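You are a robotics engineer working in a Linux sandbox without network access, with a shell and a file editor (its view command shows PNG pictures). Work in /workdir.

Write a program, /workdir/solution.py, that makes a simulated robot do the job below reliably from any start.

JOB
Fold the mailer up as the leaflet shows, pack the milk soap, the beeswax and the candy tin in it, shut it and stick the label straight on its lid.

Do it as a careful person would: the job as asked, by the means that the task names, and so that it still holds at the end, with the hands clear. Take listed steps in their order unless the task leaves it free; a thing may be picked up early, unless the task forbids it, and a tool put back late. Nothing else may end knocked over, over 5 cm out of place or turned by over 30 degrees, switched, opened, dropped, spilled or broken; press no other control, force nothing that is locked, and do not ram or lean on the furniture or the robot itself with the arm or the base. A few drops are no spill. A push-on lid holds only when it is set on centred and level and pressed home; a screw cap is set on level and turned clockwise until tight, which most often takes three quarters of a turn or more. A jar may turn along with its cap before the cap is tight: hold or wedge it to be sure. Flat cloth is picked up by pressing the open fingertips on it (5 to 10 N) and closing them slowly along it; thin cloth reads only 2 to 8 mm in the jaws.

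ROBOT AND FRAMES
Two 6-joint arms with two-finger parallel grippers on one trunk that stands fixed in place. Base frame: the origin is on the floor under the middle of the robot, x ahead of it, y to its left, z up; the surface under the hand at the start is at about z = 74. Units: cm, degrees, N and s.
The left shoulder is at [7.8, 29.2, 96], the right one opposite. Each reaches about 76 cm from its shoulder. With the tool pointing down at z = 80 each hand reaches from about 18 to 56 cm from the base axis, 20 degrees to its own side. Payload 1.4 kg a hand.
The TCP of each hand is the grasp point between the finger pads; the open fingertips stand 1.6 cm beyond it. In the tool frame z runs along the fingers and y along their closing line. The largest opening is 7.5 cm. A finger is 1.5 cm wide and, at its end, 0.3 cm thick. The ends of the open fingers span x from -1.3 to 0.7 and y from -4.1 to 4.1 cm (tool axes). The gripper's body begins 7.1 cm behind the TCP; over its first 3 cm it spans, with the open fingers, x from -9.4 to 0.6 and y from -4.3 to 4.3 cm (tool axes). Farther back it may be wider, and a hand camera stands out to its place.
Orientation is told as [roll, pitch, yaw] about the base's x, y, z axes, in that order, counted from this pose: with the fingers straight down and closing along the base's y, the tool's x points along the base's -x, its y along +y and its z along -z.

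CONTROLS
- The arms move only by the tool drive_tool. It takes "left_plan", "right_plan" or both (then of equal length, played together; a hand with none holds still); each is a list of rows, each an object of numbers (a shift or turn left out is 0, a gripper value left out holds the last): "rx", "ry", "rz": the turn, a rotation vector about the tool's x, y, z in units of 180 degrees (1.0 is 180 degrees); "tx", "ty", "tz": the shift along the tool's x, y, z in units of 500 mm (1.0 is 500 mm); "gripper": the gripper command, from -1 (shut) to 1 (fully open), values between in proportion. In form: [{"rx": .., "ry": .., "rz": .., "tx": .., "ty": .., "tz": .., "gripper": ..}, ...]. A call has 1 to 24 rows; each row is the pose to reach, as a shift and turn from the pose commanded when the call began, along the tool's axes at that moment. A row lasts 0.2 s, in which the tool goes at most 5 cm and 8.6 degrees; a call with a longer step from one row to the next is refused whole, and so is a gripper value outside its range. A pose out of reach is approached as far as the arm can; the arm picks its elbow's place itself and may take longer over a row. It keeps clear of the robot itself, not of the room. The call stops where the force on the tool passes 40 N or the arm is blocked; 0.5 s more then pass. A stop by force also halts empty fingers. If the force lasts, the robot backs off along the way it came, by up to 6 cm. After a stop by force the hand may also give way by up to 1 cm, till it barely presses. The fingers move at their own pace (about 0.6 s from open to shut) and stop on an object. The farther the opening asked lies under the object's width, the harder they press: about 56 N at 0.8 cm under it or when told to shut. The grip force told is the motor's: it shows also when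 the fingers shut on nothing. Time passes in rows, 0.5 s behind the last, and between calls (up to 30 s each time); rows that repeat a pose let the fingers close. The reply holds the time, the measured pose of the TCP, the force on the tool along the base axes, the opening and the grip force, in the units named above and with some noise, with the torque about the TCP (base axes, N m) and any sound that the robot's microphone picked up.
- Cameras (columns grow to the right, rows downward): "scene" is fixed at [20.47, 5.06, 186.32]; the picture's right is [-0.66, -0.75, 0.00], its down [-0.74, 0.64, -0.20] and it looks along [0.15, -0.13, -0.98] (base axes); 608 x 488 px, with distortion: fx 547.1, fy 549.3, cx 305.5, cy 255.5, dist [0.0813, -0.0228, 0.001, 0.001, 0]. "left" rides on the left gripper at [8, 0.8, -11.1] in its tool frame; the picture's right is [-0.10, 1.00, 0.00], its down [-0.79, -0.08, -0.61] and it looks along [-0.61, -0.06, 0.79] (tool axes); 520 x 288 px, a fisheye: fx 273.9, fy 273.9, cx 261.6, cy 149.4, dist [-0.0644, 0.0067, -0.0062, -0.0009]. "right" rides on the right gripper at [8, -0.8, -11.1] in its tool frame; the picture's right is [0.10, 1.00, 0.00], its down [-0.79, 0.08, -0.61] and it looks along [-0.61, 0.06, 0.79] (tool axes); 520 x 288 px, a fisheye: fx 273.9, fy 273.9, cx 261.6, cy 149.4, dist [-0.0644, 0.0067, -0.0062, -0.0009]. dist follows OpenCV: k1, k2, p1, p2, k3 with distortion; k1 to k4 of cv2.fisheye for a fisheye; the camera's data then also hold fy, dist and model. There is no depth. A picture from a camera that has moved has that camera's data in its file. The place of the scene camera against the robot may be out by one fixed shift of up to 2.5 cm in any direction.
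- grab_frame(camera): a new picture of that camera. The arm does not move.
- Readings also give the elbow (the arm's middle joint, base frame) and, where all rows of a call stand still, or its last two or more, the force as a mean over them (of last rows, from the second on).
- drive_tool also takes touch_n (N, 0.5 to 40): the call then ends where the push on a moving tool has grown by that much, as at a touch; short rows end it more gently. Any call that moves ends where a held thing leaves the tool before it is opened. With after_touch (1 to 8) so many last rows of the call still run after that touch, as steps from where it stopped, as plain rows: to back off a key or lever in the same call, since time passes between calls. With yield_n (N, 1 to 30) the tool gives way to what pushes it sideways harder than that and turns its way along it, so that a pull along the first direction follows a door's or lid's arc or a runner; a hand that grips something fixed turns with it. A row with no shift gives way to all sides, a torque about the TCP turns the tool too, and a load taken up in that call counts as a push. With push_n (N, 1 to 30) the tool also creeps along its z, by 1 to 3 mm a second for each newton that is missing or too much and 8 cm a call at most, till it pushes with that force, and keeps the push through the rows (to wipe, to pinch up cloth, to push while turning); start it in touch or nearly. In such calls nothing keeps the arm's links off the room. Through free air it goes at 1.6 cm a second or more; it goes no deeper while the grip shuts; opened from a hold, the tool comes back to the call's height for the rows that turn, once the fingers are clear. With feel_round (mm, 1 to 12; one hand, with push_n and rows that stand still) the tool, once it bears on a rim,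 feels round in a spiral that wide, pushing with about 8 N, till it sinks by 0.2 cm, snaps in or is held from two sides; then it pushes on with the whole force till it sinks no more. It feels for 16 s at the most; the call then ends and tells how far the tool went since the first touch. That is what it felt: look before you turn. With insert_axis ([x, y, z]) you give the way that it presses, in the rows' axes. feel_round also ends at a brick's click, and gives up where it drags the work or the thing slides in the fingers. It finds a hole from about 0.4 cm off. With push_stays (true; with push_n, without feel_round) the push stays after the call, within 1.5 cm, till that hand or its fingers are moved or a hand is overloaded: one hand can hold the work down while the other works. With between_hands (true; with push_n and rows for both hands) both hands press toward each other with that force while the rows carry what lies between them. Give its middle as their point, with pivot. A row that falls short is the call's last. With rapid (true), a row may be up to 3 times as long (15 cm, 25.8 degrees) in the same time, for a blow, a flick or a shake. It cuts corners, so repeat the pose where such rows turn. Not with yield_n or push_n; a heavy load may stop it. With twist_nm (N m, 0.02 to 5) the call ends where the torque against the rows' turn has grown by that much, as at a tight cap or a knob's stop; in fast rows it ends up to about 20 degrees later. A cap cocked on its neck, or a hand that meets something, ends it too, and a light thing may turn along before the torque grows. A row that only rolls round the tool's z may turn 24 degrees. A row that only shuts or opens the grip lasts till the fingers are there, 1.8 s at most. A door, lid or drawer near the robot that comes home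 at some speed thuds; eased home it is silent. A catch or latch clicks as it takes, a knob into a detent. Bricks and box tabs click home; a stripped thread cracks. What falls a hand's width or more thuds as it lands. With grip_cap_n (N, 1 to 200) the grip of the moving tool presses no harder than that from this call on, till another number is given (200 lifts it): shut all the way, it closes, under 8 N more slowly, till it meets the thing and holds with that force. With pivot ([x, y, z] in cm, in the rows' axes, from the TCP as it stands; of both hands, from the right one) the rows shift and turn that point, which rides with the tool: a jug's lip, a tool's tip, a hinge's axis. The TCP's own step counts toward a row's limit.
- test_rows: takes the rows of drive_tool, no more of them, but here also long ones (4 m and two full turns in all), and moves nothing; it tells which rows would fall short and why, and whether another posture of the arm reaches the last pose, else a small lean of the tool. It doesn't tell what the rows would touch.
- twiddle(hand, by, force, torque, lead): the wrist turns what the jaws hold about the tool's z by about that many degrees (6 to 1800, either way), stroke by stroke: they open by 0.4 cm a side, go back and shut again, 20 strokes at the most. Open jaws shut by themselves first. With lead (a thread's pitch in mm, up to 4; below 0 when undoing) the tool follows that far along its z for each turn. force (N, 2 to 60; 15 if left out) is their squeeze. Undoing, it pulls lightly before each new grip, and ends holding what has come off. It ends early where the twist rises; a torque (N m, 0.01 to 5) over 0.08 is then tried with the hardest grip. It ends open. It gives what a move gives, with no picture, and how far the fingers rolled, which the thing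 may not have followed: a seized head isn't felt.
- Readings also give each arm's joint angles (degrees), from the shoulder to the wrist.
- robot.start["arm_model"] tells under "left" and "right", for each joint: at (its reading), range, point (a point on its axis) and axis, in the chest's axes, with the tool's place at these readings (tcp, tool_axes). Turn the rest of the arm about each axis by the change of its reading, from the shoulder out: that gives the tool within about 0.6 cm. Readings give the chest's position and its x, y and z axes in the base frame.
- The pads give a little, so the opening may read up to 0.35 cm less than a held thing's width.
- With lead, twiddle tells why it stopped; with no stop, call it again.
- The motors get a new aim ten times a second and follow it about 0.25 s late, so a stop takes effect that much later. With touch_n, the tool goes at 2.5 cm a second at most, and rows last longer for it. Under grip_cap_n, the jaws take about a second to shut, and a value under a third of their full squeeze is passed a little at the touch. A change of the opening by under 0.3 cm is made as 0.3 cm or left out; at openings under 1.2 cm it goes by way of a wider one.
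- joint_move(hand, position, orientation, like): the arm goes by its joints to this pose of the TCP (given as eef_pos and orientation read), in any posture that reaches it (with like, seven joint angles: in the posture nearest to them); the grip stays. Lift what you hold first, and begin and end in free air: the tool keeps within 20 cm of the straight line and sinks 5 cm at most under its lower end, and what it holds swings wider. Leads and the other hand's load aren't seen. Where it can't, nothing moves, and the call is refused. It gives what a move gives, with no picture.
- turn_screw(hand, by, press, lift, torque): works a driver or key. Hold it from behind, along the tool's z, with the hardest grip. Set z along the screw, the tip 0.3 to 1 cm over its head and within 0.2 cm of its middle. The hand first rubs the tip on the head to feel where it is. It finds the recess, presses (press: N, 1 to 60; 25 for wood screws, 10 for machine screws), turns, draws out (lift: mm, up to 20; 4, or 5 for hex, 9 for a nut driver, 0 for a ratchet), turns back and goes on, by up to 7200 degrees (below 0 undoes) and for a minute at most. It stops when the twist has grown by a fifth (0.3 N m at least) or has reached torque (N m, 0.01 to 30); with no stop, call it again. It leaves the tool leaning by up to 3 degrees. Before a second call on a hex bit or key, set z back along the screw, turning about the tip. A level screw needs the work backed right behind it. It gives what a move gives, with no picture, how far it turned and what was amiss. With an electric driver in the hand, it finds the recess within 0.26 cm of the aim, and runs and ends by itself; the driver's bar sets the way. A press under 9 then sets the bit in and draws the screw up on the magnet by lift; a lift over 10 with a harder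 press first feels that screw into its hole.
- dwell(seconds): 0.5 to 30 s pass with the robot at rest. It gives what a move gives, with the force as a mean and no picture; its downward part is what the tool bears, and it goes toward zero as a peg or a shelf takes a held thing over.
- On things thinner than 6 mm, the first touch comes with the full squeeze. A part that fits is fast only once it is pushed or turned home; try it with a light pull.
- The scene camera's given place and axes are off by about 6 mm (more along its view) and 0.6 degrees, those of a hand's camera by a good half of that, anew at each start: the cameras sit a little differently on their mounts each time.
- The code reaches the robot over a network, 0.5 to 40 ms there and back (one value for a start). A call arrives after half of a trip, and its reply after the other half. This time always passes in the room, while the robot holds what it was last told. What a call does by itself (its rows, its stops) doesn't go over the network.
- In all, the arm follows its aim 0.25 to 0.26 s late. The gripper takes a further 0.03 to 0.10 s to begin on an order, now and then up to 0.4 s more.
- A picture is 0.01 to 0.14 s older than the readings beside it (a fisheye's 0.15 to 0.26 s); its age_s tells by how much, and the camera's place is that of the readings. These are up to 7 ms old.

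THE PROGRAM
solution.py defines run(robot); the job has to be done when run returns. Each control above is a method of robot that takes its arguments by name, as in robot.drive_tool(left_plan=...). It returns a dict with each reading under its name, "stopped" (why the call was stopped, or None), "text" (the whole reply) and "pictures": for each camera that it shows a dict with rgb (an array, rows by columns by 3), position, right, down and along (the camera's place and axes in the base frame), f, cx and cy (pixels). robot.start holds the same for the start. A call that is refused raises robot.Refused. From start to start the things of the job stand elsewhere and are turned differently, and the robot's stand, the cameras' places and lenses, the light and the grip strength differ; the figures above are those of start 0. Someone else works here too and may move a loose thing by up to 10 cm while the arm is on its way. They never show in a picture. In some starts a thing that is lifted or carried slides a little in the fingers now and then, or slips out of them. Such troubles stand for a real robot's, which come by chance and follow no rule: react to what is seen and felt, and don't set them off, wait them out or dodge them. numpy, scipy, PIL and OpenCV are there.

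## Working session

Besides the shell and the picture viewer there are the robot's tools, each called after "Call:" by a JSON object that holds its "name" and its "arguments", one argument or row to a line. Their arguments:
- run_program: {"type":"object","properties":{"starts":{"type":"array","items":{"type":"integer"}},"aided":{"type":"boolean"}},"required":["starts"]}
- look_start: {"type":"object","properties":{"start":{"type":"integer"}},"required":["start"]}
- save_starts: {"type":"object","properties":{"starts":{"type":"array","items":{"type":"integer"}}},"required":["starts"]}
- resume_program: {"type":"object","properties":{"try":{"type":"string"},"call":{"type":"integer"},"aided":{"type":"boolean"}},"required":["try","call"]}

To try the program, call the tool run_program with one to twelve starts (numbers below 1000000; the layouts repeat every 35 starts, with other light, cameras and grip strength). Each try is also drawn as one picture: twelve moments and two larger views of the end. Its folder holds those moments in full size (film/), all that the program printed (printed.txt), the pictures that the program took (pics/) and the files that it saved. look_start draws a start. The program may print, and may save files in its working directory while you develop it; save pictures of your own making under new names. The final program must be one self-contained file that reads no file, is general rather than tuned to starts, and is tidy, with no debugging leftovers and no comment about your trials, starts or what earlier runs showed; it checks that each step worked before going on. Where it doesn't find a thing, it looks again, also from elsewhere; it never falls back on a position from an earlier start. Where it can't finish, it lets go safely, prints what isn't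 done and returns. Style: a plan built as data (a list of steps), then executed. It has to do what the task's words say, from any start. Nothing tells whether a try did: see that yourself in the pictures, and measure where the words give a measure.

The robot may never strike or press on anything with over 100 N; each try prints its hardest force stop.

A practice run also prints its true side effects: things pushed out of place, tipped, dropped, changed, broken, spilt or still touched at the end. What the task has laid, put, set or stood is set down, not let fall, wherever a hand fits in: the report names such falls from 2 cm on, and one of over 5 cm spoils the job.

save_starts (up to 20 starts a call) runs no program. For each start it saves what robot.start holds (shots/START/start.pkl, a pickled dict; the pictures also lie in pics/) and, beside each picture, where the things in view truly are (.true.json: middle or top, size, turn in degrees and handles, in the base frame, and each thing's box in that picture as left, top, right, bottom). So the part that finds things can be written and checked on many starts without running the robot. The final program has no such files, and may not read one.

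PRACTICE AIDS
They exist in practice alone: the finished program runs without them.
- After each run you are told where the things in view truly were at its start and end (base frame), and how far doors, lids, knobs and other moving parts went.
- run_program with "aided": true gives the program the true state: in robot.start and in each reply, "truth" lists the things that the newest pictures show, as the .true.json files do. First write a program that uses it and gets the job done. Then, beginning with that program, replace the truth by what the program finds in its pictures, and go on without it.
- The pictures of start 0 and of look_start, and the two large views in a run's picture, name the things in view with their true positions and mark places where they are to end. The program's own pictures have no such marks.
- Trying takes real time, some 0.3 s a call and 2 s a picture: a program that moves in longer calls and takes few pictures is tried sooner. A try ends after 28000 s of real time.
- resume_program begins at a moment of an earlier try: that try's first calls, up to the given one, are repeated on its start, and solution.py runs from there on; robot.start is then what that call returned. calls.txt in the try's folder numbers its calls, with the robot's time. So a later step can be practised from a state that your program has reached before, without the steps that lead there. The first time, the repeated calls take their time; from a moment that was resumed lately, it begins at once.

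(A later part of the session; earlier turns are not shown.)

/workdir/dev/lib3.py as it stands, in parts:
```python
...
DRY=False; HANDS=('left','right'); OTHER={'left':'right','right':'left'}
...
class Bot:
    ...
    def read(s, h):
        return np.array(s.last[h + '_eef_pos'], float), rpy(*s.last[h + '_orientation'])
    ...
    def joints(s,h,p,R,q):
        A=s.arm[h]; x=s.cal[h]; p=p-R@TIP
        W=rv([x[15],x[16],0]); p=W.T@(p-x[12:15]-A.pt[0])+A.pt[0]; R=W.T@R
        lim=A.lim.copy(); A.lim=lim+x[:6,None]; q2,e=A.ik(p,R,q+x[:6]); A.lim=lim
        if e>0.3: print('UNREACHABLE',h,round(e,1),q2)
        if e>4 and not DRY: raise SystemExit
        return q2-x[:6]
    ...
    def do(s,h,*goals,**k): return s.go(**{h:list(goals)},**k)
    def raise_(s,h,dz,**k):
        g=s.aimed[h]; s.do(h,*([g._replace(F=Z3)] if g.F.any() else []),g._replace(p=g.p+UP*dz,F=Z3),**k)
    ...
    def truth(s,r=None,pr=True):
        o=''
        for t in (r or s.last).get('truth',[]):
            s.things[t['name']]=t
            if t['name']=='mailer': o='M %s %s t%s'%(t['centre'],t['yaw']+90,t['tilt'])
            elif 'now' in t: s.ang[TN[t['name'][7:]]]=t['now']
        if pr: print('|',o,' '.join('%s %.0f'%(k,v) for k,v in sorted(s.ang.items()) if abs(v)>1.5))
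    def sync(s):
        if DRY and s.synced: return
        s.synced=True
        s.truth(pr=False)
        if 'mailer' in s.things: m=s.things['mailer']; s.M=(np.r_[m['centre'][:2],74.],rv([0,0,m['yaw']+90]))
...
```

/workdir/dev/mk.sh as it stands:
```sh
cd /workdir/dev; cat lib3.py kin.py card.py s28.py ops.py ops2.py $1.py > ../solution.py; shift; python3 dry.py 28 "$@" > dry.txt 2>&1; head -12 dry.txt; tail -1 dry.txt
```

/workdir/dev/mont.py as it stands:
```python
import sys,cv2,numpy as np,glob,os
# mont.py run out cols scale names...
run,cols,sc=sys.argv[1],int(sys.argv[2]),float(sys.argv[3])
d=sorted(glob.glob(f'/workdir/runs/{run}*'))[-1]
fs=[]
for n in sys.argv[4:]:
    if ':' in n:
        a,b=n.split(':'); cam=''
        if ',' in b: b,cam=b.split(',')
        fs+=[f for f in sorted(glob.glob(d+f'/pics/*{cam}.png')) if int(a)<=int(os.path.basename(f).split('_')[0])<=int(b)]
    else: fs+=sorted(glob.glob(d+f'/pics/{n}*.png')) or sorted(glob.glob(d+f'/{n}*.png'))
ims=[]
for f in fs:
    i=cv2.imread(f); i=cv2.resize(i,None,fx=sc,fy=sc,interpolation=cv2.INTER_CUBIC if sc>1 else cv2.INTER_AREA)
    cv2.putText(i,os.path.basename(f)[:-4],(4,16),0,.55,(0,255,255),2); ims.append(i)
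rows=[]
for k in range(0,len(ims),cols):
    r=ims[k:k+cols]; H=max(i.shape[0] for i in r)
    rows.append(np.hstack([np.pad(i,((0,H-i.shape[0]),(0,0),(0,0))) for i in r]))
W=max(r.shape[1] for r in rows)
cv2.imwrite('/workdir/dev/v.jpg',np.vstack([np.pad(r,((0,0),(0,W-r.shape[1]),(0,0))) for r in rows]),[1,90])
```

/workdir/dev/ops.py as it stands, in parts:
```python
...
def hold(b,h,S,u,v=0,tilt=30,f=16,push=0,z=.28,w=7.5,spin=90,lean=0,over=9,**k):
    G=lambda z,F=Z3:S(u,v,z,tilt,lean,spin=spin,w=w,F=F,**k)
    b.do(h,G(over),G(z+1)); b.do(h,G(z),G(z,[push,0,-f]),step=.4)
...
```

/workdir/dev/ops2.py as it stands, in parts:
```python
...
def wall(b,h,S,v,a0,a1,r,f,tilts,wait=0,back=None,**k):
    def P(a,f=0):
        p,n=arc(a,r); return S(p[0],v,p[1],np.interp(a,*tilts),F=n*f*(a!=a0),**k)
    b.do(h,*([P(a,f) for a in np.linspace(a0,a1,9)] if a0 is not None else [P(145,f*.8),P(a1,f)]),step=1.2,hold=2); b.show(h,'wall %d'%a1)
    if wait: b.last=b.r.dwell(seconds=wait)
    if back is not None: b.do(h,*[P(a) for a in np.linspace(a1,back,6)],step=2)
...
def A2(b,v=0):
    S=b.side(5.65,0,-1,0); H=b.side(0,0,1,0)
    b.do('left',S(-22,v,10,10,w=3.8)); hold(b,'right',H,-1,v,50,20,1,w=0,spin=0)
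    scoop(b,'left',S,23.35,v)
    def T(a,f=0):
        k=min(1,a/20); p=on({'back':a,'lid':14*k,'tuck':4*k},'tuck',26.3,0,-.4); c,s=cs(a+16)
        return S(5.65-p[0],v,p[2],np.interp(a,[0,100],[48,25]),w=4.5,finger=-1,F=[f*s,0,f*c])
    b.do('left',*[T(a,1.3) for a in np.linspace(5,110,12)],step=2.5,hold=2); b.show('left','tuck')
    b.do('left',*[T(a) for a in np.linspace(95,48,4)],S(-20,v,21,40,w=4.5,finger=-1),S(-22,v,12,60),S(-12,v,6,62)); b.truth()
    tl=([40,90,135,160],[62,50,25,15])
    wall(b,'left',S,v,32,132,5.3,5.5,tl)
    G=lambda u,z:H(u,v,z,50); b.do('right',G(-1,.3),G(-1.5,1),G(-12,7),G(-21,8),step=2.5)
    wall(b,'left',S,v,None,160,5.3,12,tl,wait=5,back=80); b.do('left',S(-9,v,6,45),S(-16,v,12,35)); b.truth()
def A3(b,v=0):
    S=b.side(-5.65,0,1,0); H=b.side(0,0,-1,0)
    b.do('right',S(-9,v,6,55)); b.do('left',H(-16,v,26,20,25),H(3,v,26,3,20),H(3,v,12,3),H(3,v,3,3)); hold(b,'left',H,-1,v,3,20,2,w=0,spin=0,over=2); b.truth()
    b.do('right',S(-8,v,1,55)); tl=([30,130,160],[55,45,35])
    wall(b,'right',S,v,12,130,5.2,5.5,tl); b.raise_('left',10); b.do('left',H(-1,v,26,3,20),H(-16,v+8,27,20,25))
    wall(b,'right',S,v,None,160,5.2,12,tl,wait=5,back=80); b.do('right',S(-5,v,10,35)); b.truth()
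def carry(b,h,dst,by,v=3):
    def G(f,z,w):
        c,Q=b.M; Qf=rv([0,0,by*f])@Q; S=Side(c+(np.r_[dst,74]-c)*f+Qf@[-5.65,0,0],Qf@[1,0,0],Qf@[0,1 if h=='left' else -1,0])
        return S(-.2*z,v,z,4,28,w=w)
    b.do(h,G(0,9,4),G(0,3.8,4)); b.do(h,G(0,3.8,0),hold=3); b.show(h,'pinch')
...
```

```bash
cd /workdir/dev; python3 - <<'E'
s=open('ops2.py').read()
s=s.replace("hold(b,'right',H,-1,v,50,20,1,w=0,spin=0)","hold(b,'right',H,-2.5,v,54,22,1,w=0,spin=0)")
s=s.replace("""    G=lambda u,z:H(u,v,z,50); b.do('right',G(-1,.3),G(-1.5,1),G(-12,7),G(-21,8),step=2.5)
    wall(b,'left',S,v,None,160,5.3,12,tl,wait=5,back=80); b.do('left',S(-9,v,6,45),S(-16,v,12,35)); b.truth()""",
"""    wall(b,'left',S,v,None,148,5.3,13,tl,wait=6,back=75); b.do('left',S(-9,v,6,45),S(-16,v,12,35)); b.sync(); b.truth()
    G=lambda u,z:H(u,v,z,54); b.do('right',G(-2.5,.3),G(-2.5,1),G(-6,6),G(-16,7),step=2.5)""")
s=s.replace("[P(145,f*.8),P(a1,f)]","[P(140,f*.8),P(a1,f)]")
s=s.replace("hold(b,'left',H,-1,v,3,20,2,w=0,spin=0,over=2)","hold(b,'left',H,-2,v,1,20,2,w=0,spin=0,over=2)")
s=s.replace("""tl=([30,130,160],[55,45,35])
    wall(b,'right',S,v,12,130,5.2,5.5,tl); b.raise_('left',10); b.do('left',H(-1,v,26,3,20),H(-16,v+8,27,20,25))
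    wall(b,'right',S,v,None,160,5.2,12,tl,wait=5,back=80); b.do('right',S(-5,v,10,35)); b.truth()""",
"""tl=([30,130],[55,48])
    wall(b,'right',S,v,12,130,5.2,5.5,tl)
    wall(b,'right',S,v,None,148,5.2,13,tl,wait=6,back=75); b.do('right',S(-8,v,10,40))
    b.raise_('left',10); b.do('left',H(1,v,26,3,20),H(-16,v+8,28,20,25)); b.sync(); b.truth()""")
s=s.replace("S(-.2*z,v,z,4,28,w=w)","S(-.1*z,v,z,2,28,w=w)")
open('ops2.py','w').write(s)
s=open('lib3.py').read()
s=s.replace("if e>4 and not DRY","if e>2 and not DRY")
open('lib3.py','w').write(s)
E
MD=37.9,-1.2,85 AN="{23:dict(back=147,front=23),34:dict(back=85,front=147)}" sh mk.sh e24 23 34
```

```text
call 36 gap 1.0 body 9.7 margin 30 table 7.1 feeder 12.8 [6, 13]
call 38 gap 0.8 body 10.2 margin 39 table 7.1 feeder 9.2 [6, 13]
call 58 gap 11.8 body 0.3 margin 29 table 4.5 feeder 20.4 [13, 15]
call 87 gap 17.0 body 13.1 margin 29 table 3.3 feeder 1.5 [2, 13]
dry ok, unreachable rows 0 time 231.8 calls 100
dry ok, unreachable rows 0 time 231.8 calls 100
```

View /workdir/dev/v.jpg

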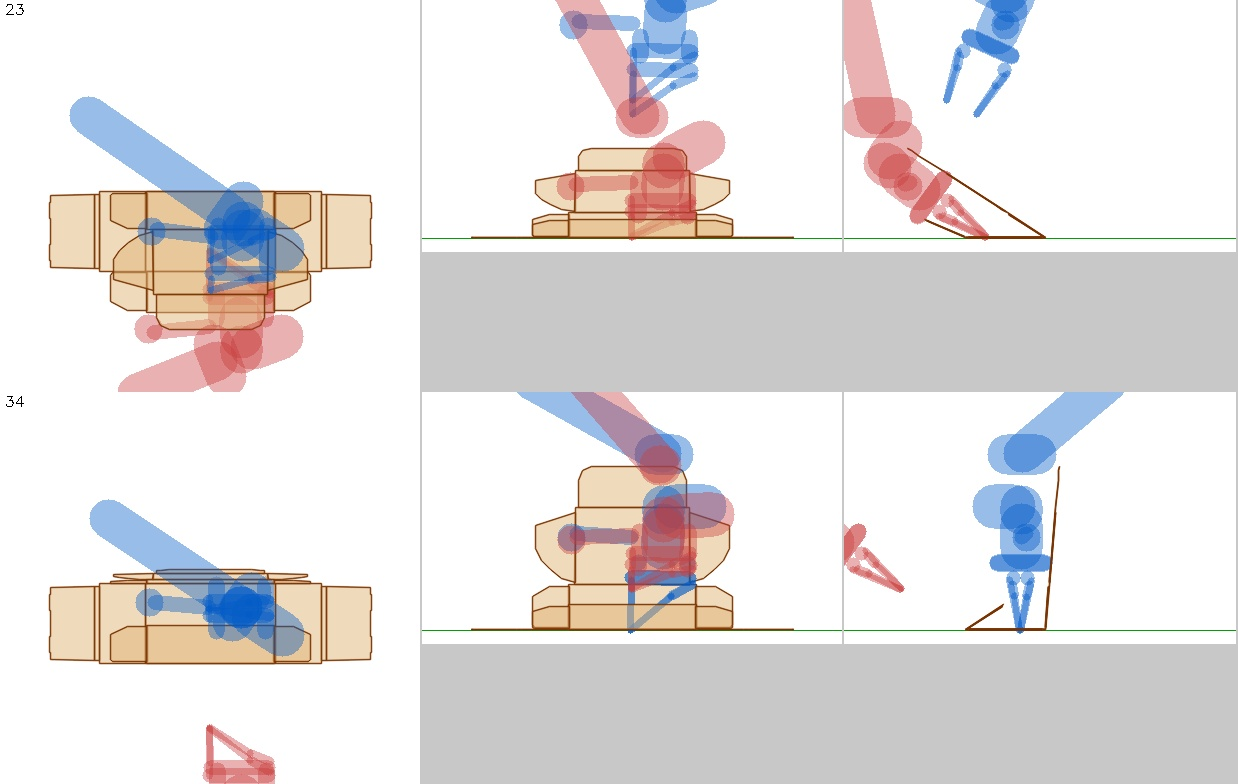

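Call:
{"name": "resume_program", "arguments": {
  "try": "025_start28",
  "call": 7,
  "aided": true
}}

```text
start 28: the program ran to its end; ended at 266 s after 107 calls; force stops 0; side effects: none; picture: runs/035_start28/film.png
truly, at the start (base frame, cm): mailer middle [38.9, -1.3, 74.1], turned -99.0 degrees; milk soap middle [42.3, 24.6, 75.0], turned -20.0 degrees; mailer inside top [39.3, -1.3, 74.3], turned -99.0 degrees; beeswax middle [56.7, 21.8, 74.8], turned -180.0 degrees; candy tin middle [59.3, 37.0, 74.9], turned -98.0 degrees; label middle [55.8, -31.3, 81.5], turned -74.0 degrees; mailer right inner wall middle [35.9, -20.8, 74.1], turned to 0.0 degrees (shut 90.0, open 0.0); mailer right wall top middle [36.5, -17.3, 74.1], turned to 0.0 degrees (shut 90.0, open 0.0); mailer right outer wall middle [37.0, -13.7, 74.1], turned to -0.0 degrees (shut 90.0, open 0.0); label feeder middle [59.4, -30.2, 77.7], turned -74.0 degrees; mailer right front ear middle [28.5, -11.3, 74.1], turned to -0.0 degrees (shut 90.0, open 0.0); mailer right back ear middle [45.8, -14.0, 74.1], turned to 0.0 degrees (shut 90.0, open 0.0)
truly, at the end (base frame, cm): mailer middle [38.8, 9.5, 74.1], turned -89.0 degrees; milk soap middle [35.7, 35.2, 75.0], turned -4.0 degrees; mailer inside top [39.2, 9.6, 74.3], turned -89.0 degrees; beeswax middle [56.2, 25.0, 74.8], turned 166.0 degrees; candy tin middle [59.3, 37.0, 74.9], turned -98.0 degrees; label middle [55.8, -31.3, 81.5], turned -74.0 degrees; mailer left inner wall middle [38.6, 29.3, 74.3], turned to -0.0 degrees (shut 90.0, open 0.0); mailer left wall top middle [38.6, 25.7, 74.2], turned to 0.0 degrees (shut 90.0, open 0.0); mailer left front ear middle [35.3, 18.6, 77.4],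 turned to 88.1 degrees (shut 90.0, open 0.0); mailer left lid wing middle [48.4, 20.3, 85.5], turned to 0.1 degrees (shut 90.0, open 0.0); mailer left outer wall middle [38.7, 22.1, 74.2], turned to 0.5 degrees (shut 90.0, open 0.0); mailer left back ear middle [43.0, 19.0, 77.9], turned to 81.0 degrees (shut 90.0, open 0.0); mailer front wall middle [32.9, 9.5, 77.4], turned to 85.8 degrees (shut 90.0, open 0.0); label feeder middle [59.4, -30.2, 77.7], turned -74.0 degrees; mailer tuck flap middle [51.4, 9.7, 93.3], turned to -0.5 degrees (shut 90.0, open 0.0); mailer lid middle [48.5, 9.7, 85.5], turned to -0.7 degrees (shut 90.0, open 0.0)
truly, parts that move: mailer right inner wall turns from 90 (shut) to 0 (open) degrees: 0 at the start, 0 to 116.7 on the way, 61.6 at the end; mailer right wall top turns from 90 (shut) to 0 (open) degrees: 0 at the start, 0 to 60.2 on the way, 30.2 at the end; mailer right outer wall turns from 90 (shut) to 0 (open) degrees: -0 at the start, -0 to 90.4 on the way, 51 at the end; mailer right front ear turns from 90 (shut) to 0 (open) degrees: -0 at the start, -25.3 to 160.4 on the way, 89.2 at the end; mailer right back ear turns from 90 (shut) to 0 (open) degrees: 0 at the start, -25.7 to 147.6 on the way, 82.9 at the end; mailer left back ear turns from 90 (shut) to 0 (open) degrees: 0 at the start, -25.7 to 144.7 on the way, 81 at the end; mailer left wall top turns from 90 (shut) to 0 (open) degrees: 0.1 at the start, 0 to 0.1 on the way, 0 at the end; mailer left outer wall turns from 90 (shut) to 0 (open) degrees: 0 at the start, 0 to 0.7 on the way, 0.5 at the end
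 [  0.6 -21.1   2.1] err [-0.1  1.5  0.8] F [ 1. -1. -2.] w 3.78 | M [38.9, 9.8, 74.1] 1.0 t0 back 70 beL 81 beR 83 feL 88 feR 89 front 86 inR 5 outR 9 topR 5
in r at [ -0.2 -21.4   1.1] err [-0.2 -0.1 -0.1] F [-2. -1.  1.] w 3.78 | M [38.9, 9.8, 74.1] 1.0 t0 back 70 beL 81 beR 83 feL 88 feR 89 front 86 inR 4 outR 5 topR 4
wall 100 r at [-0.2 -7.7 10.7] err [-0.2  0.3  0.1] F [-2. -2.  0.] w 4.48 | M [38.9, 9.8, 74.1] 1.0 t0 back 70 beL 81 beR 91 feL 88 feR 90 front 86 inR 9 outR 90 topR 10
| M [38.9, 9.8, 74.1] 1.0 t0 back 70 beL 81 beR 83 feL 88 feR 89 front 86 outR 44
| M [38.9, 9.8, 74.1] 1.0 t0 back 70 beL 81 beR 83 feL 88 feR 89 front 86 outR 44
wall 90 r at [-0.1 -9.4 11.1] err [-0.1  0.4  0.4] F [-2. -1.  1.] w 3.0 | M [38.9, 9.8, 74.1] 1.0 t0 back 70 beL 81 beR 88 feL 88 feR 89 front 86 inR 2 outR 87 topR 3
roll 25 r at [-0.1 -6.9 10.8] err [-0.1  0.4  0.1] F [-3. -2.  2.] w 7.36 | M [38.9, 9.8, 74.1] 1.0 t0 back 70 beL 81 beR 91 feL 88 feR 90 front 86 inR 13 outR 90 topR 16
roll 45 r at [-0.2 -5.6  9.8] err [-0.2  0.3 -0. ] F [-1. -2.  2.] w 7.39 | M [38.9, 9.8, 74.1] 1.0 t0 back 70 beL 81 beR 94 feL 88 feR 90 front 86 inR 14 outR 90 topR 36
roll 70 r at [-0.1 -4.6  8.2] err [-0.1  0.1 -0. ] F [-1. -1.  2.] w 7.39 | M [38.9, 9.8, 74.1] 1.0 t0 back 70 beL 81 beR 99 feL 88 feR 90 front 86 inR 14 outR 90 topR 59
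roll 90 r at [-0.1 -4.5  6.6] err [-0.1 -0.1 -0. ] F [-1. -1.  4.] w 7.39 | M [38.9, 9.8, 74.1] 1.0 t0 back 70 beL 81 beR 99 feL 88 feR 90 front 86 inR 36 outR 90 topR 60
roll 115 r at [ 0.  -4.9  4.8] err [ 0.  -0.1  0.2] F [-2. -1.  4.] w 6.19 | M [38.9, 9.8, 74.1] 1.0 t0 back 70 beL 81 beR 95 feL 88 feR 90 front 86 inR 75 outR 90 topR 47
roll 135 r at [ 0.2 -5.3  4.3] err [0.2 0.4 0.9] F [-2. -0.  4.] w 4.82 | M [38.9, 9.8, 74.1] 1.0 t0 back 70 beL 81 beR 90 feL 88 feR 89 front 86 inR 87 outR 89 topR 44
roll 155 r at [ 0.3 -6.1  3.8] err [0.3 0.8 1.4] F [-1. -2.  6.] w 3.39 | M [39.0, 9.8, 74.1] 2.0 t0 back 70 beL 81 beR 89 feL 88 feR 89 front 86 inR 106 outR 89 topR 35
roll 180 r at [ 0.2 -7.9  3.4] err [0.2 1.1 1.4] F [-3. -4.  5.] w 2.52 | M [39.0, 9.8, 74.1] 2.0 t0 back 70 beL 81 beR 90 feL 88 feR 90 front 86 inR 117 outR 90 topR 36
  >> ['stopped in row 3 (right hand): the held thing left the tool; the commanded pose is now the measured one']
| M [39.0, 9.7, 74.1] 2.0 t0 back 71 beL 81 beR 83 feL 88 feR 89 front 86 inR 62 outR 51 topR 30
| M [38.8, 9.5, 74.1] 1.0 t0 back 71 beL 81 beR 83 feL 88 feR 89 front 86 inR 62 outR 51 topR 30
```

```bash
cd /workdir; cat runs/035_start28/printed.txt | cut -c1-220
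```

```text
| M [37.9, -1.2, 74.2] 85.0 t0 
walk 0.7 r at [-11.    2.3   1.6] err [0.9 0.  0.3] F [-3. -0.  0.] w 3.84 | M [37.9, -1.1, 74.9] 85.0 t7 back 7 front 2
in r at [-10.8   3.2   0.8] err [-0.2  0.2 -0.4] F [1. 2. 0.] w 3.84 | M [37.9, -1.1, 74.7] 85.0 t5 back 5 front 2
wall 58 r at [-8.4  3.3  4.2] err [0.2 0.3 0.1] F [-5.  0. -4.] w 3.86 | M [38.0, -1.3, 74.1] 85.0 t0 front 54
| M [38.0, -1.3, 74.2] 85.0 t0 front 24
walk 1.2 l at [27.4 -0.2  1.8] err [-1.4  0.5  0.5] F [ 2. -2.  0.] w 3.7 | M [38.1, -1.3, 74.1] 85.0 t0 back 5 front 18 lid 4
in l at [27.6  0.1  1.2] err [ 0.1  0.1 -0. ] F [-2.  3.  1.] w 3.7 | M [38.1, -1.3, 74.1] 85.0 t0 back 4 front 18 lid 4
tuck l at [-4.6  0.1 18. ] err [-0.2  0.1 -0.1] F [ 3.  1. -1.] w 4.54 | M [38.1, -1.3, 74.1] 85.0 t0 back 113 front 18 lid 9 tuck 3
| M [38.1, -1.3, 74.1] 85.0 t0 back 51 front 18
wall 132 l at [1.7 0.3 4.1] err [-0.7  0.3 -0.2] F [3. 2. 2.] w 0.0 | M [38.1, -1.3, 74.1] 85.0 t0 back 134 front 18
wall 148 l at [1.  0.4 3.3] err [-0.4  0.4 -0. ] F [7. 1. 9.] w 0.0 | M [38.1, -1.3, 74.1] 85.0 t0 back 144 beL -20 beR -20 front 18
| M [38.1, -1.3, 74.1] 85.0 t0 back 84 beL -11 beR -11 front 18
| M [38.1, -1.2, 74.1] 85.0 t0 back 83 beL -11 beR -11 front 18
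wall 130 r at [-2.4  0.   4.2] err [ 0.3  0.  -0.2] F [-3.  2.  3.] w 0.0 | M [38.1, -1.2, 74.1] 85.0 t0 back 83 beL -11 beR -11 front 128
wall 148 r at [-1.5  0.   3.2] err [-0.   0.  -0.1] F [-7.  2. 11.] w 0.0 | M [38.1, -1.2, 74.1] 85.0 t0 back 83 beL -11 beR -11 feL -17 feR -17 front 143
| M [38.1, -1.2, 74.1] 85.0 t0 back 83 beL -11 beR -11 feL -10 feR -10 front 85
pinch l at [-6.   3.   3.7] err [ 0.   0.  -0.1] F [2. 1. 1.] w 0.25 | M [38.1, -1.3, 74.1] 85.0 t0 back 82 beL -11 beR -11 feL -10 feR -10 front 87
carried l at [13.3  6.1  3.8] err [ 0.1  0.1 -0. ] F [-0.  2.  1.] w 0.25 | M [38.8, 9.6, 74.2] 0.0 t1 back 81 beL -11 beR -11 feL -10 feR -10 front 87
| M [38.8, 9.6, 74.1] 0.0 t0 back 80 beL -11 beR -11 feL -10 feR -10 front 86
ear l at [4.3 5.3 3.9] err [ 0.9 -0.1  0.9] F [-1.  1.  0.] w 0.0 | M [38.8, 9.6, 74.1] 0.0 t0 back 70 beL 145 beR -11 feL -10 feR -10 front 85
| M [38.8, 9.6, 74.1] 0.0 t0 back 70 beL 81 beR -11 feL -10 feR -10 front 85
ear l at [-4.4  5.2  3.2] err [-1.  -0.2  0.2] F [ 3.  2. -1.] w 0.0 | M [38.8, 9.6, 74.1] 0.0 t0 back 70 beL 81 beR -11 feL 158 feR -10 front 71
| M [38.8, 9.6, 74.1] 0.0 t0 back 70 beL 81 beR -11 feL 88 feR -10 front 71
ear r at [ 4.5 -5.1  4.5] err [1.  0.4 1.5] F [-2. -2.  1.] w 0.0 | M [38.8, 9.6, 74.1] 0.0 t0 back 68 beL 81 beR 148 feL 88 feR -10 front 71
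| M [38.8, 9.6, 74.1] 0.0 t0 back 68 beL 81 beR 83 feL 88 feR -10 front 71
ear r at [-4.5 -5.4  2.8] err [-1.1  0.1 -0.2] F [ 2.  0. -1.] w 0.0 | M [38.9, 9.7, 74.1] 0.0 t0 back 68 beL 81 beR 83 feL 88 feR 160 front 73
| M [38.9, 9.7, 74.1] 0.0 t0 back 68 beL 81 beR 83 feL 88 feR 89 front 73
front r at [-6.9 -8.2  4.7] err [-0.7 -0.2  0.2] F [-6. -2.  2.] w 0.0 | M [38.9, 9.7, 74.1] 0.0 t0 back 68 beL 81 beR 83 feL 88 feR 89 front 92
| M [38.9, 9.7, 74.1] 0.0 t0 back 68 beL 81 beR 83 feL 88 feR 89 front 86
back r at [  3.9 -10.4  13.3] err [-0.6  0.6  0.3] F [ 5.  1. -0.] w 0.0 | M [38.9, 9.8, 74.1] 1.0 t0 back 78 beL 81 beR 83 feL 88 feR 89 front 86
| M [38.9, 9.8, 74.1] 1.0 t0 back 70 beL 81 beR 83 feL 88 feR 89 front 86
walk 1.1 r at [  0.6 -21.1   2.1] err [-0.1  1.5  0.8] F [ 1. -1. -2.] w 3.78 | M [38.9, 9.8, 74.1] 1.0 t0 back 70 beL 81 beR 83 feL 88 feR 89 front 86 inR 5 outR 9 topR 5
in r at [ -0.2 -21.4   1.1] err [-0.2 -0.1 -0.1] F [-2. -1.  1.] w 3.78 | M [38.9, 9.8, 74.1] 1.0 t0 back 70 beL 81 beR 83 feL 88 feR 89 front 86 inR 4 outR 5 topR 4
wall 100 r at [-0.2 -7.7 10.7] err [-0.2  0.3  0.1] F [-2. -2.  0.] w 4.48 | M [38.9, 9.8, 74.1] 1.0 t0 back 70 beL 81 beR 91 feL 88 feR 90 front 86 inR 9 outR 90 topR 10
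| M [38.9, 9.8, 74.1] 1.0 t0 back 70 beL 81 beR 83 feL 88 feR 89 front 86 outR 44
| M [38.9, 9.8, 74.1] 1.0 t0 back 70 beL 81 beR 83 feL 88 feR 89 front 86 outR 44
wall 90 r at [-0.1 -9.4 11.1] err [-0.1  0.4  0.4] F [-2. -1.  1.] w 3.0 | M [38.9, 9.8, 74.1] 1.0 t0 back 70 beL 81 beR 88 feL 88 feR 89 front 86 inR 2 outR 87 topR 3
roll 25 r at [-0.1 -6.9 10.8] err [-0.1  0.4  0.1] F [-3. -2.  2.] w 7.36 | M [38.9, 9.8, 74.1] 1.0 t0 back 70 beL 81 beR 91 feL 88 feR 90 front 86 inR 13 outR 90 topR 16
roll 45 r at [-0.2 -5.6  9.8] err [-0.2  0.3 -0. ] F [-1. -2.  2.] w 7.39 | M [38.9, 9.8, 74.1] 1.0 t0 back 70 beL 81 beR 94 feL 88 feR 90 front 86 inR 14 outR 90 topR 36
roll 70 r at [-0.1 -4.6  8.2] err [-0.1  0.1 -0. ] F [-1. -1.  2.] w 7.39 | M [38.9, 9.8, 74.1] 1.0 t0 back 70 beL 81 beR 99 feL 88 feR 90 front 86 inR 14 outR 90 topR 59
roll 90 r at [-0.1 -4.5  6.6] err [-0.1 -0.1 -0. ] F [-1. -1.  4.] w 7.39 | M [38.9, 9.8, 74.1] 1.0 t0 back 70 beL 81 beR 99 feL 88 feR 90 front 86 inR 36 outR 90 topR 60
roll 115 r at [ 0.  -4.9  4.8] err [ 0.  -0.1  0.2] F [-2. -1.  4.] w 6.19 | M [38.9, 9.8, 74.1] 1.0 t0 back 70 beL 81 beR 95 feL 88 feR 90 front 86 inR 75 outR 90 topR 47
roll 135 r at [ 0.2 -5.3  4.3] err [0.2 0.4 0.9] F [-2. -0.  4.] w 4.82 | M [38.9, 9.8, 74.1] 1.0 t0 back 70 beL 81 beR 90 feL 88 feR 89 front 86 inR 87 outR 89 topR 44
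roll 155 r at [ 0.3 -6.1  3.8] err [0.3 0.8 1.4] F [-1. -2.  6.] w 3.39 | M [39.0, 9.8, 74.1] 2.0 t0 back 70 beL 81 beR 89 feL 88 feR 89 front 86 inR 106 outR 89 topR 35
roll 180 r at [ 0.2 -7.9  3.4] err [0.2 1.1 1.4] F [-3. -4.  5.] w 2.52 | M [39.0, 9.8, 74.1] 2.0 t0 back 70 beL 81 beR 90 feL 88 feR 90 front 86 inR 117 outR 90 topR 36
  >> ['stopped in row 3 (right hand): the held thing left the tool; the commanded pose is now the measured one']
| M [39.0, 9.7, 74.1] 2.0 t0 back 71 beL 81 beR 83 feL 88 feR 89 front 86 inR 62 outR 51 topR 30
| M [38.8, 9.5, 74.1] 1.0 t0 back 71 beL 81 beR 83 feL 88 feR 89 front 86 inR 62 outR 51 topR 30
```

```bash
cd /workdir; sed -n 75,96p runs/035_start28/calls.txt | cut -c1-150; ls runs/035_start28/film runs/035_start28/pics; python3 dev/mont.py 035 3 0.7 film/08 film/09 film/10
```

```text
75 180.7 s drive_tool
76 184.2 s drive_tool
77 188.4 s drive_tool
78 190.5 s drive_tool
79 194.0 s drive_tool
80 199.3 s drive_tool
81 201.2 s drive_tool
82 203.2 s drive_tool
83 205.3 s drive_tool
84 210.6 s drive_tool
85 212.3 s drive_tool
86 213.5 s drive_tool
87 215.2 s drive_tool
88 216.5 s drive_tool
89 218.0 s drive_tool
90 220.1 s drive_tool
91 221.8 s drive_tool
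92 223.1 s drive_tool
93 225.0 s drive_tool
94 226.1 s drive_tool
95 230.1 s drive_tool
96 232.4 s drive_tool
runs/035_start28/film:
00_14s.png
01_31s.png
02_49s.png
03_72s.png
04_90s.png
05_112s.png
06_128s.png
07_150s.png
08_177s.png
09_211s.png
10_247s.png
11_266s.png

runs/035_start28/pics:
014_scene.json
014_scene.png
086_scene.json
086_scene.png
146_scene.json
146_scene.png
```

View /workdir/dev/v.jpg

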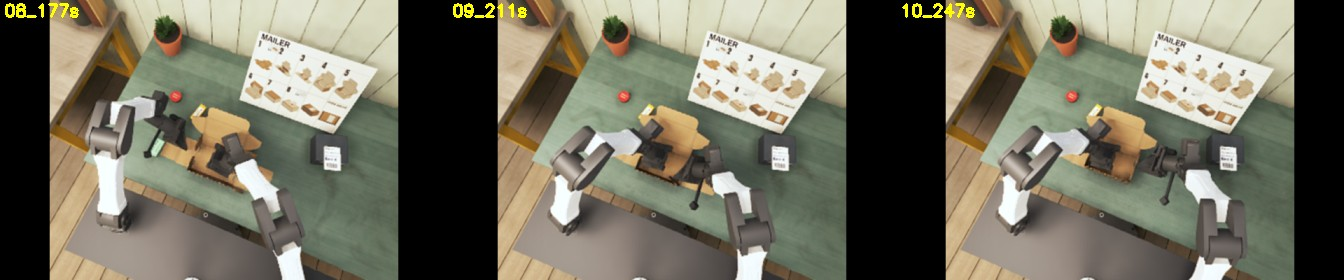

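```bash
cd /workdir/dev; MD=37.9,-1.2,85 AN="{n:dict(back=88,front=88,feL=88,feR=88,beL=88,beR=88) for n in range(200)}" sh mk.sh e24 56 80 >/dev/null; sed -n 48,74p ../runs/035_start28/calls.txt | tr '\n' ';'
```

```text
48 113.1 s drive_tool;49 119.6 s dwell;50 121.9 s drive_tool;51 122.8 s drive_tool;52 125.2 s drive_tool;53 127.7 s drive_tool;54 129.8 s drive_tool;55 131.6 s drive_tool;56 133.8 s drive_tool;57 135.8 s drive_tool;58 137.7 s drive_tool;59 143.0 s drive_tool;60 143.9 s drive_tool;61 145.5 s drive_tool;62 146.4 s drive_tool;63 149.9 s drive_tool;64 149.9 s grab_frame;65 154.1 s drive_tool;66 156.2 s drive_tool;67 159.1 s drive_tool;68 164.4 s drive_tool;69 166.4 s drive_tool;70 168.3 s drive_tool;71 170.4 s drive_tool;72 175.7 s drive_tool;73 177.5 s drive_tool;74 178.6 s drive_tool;
```

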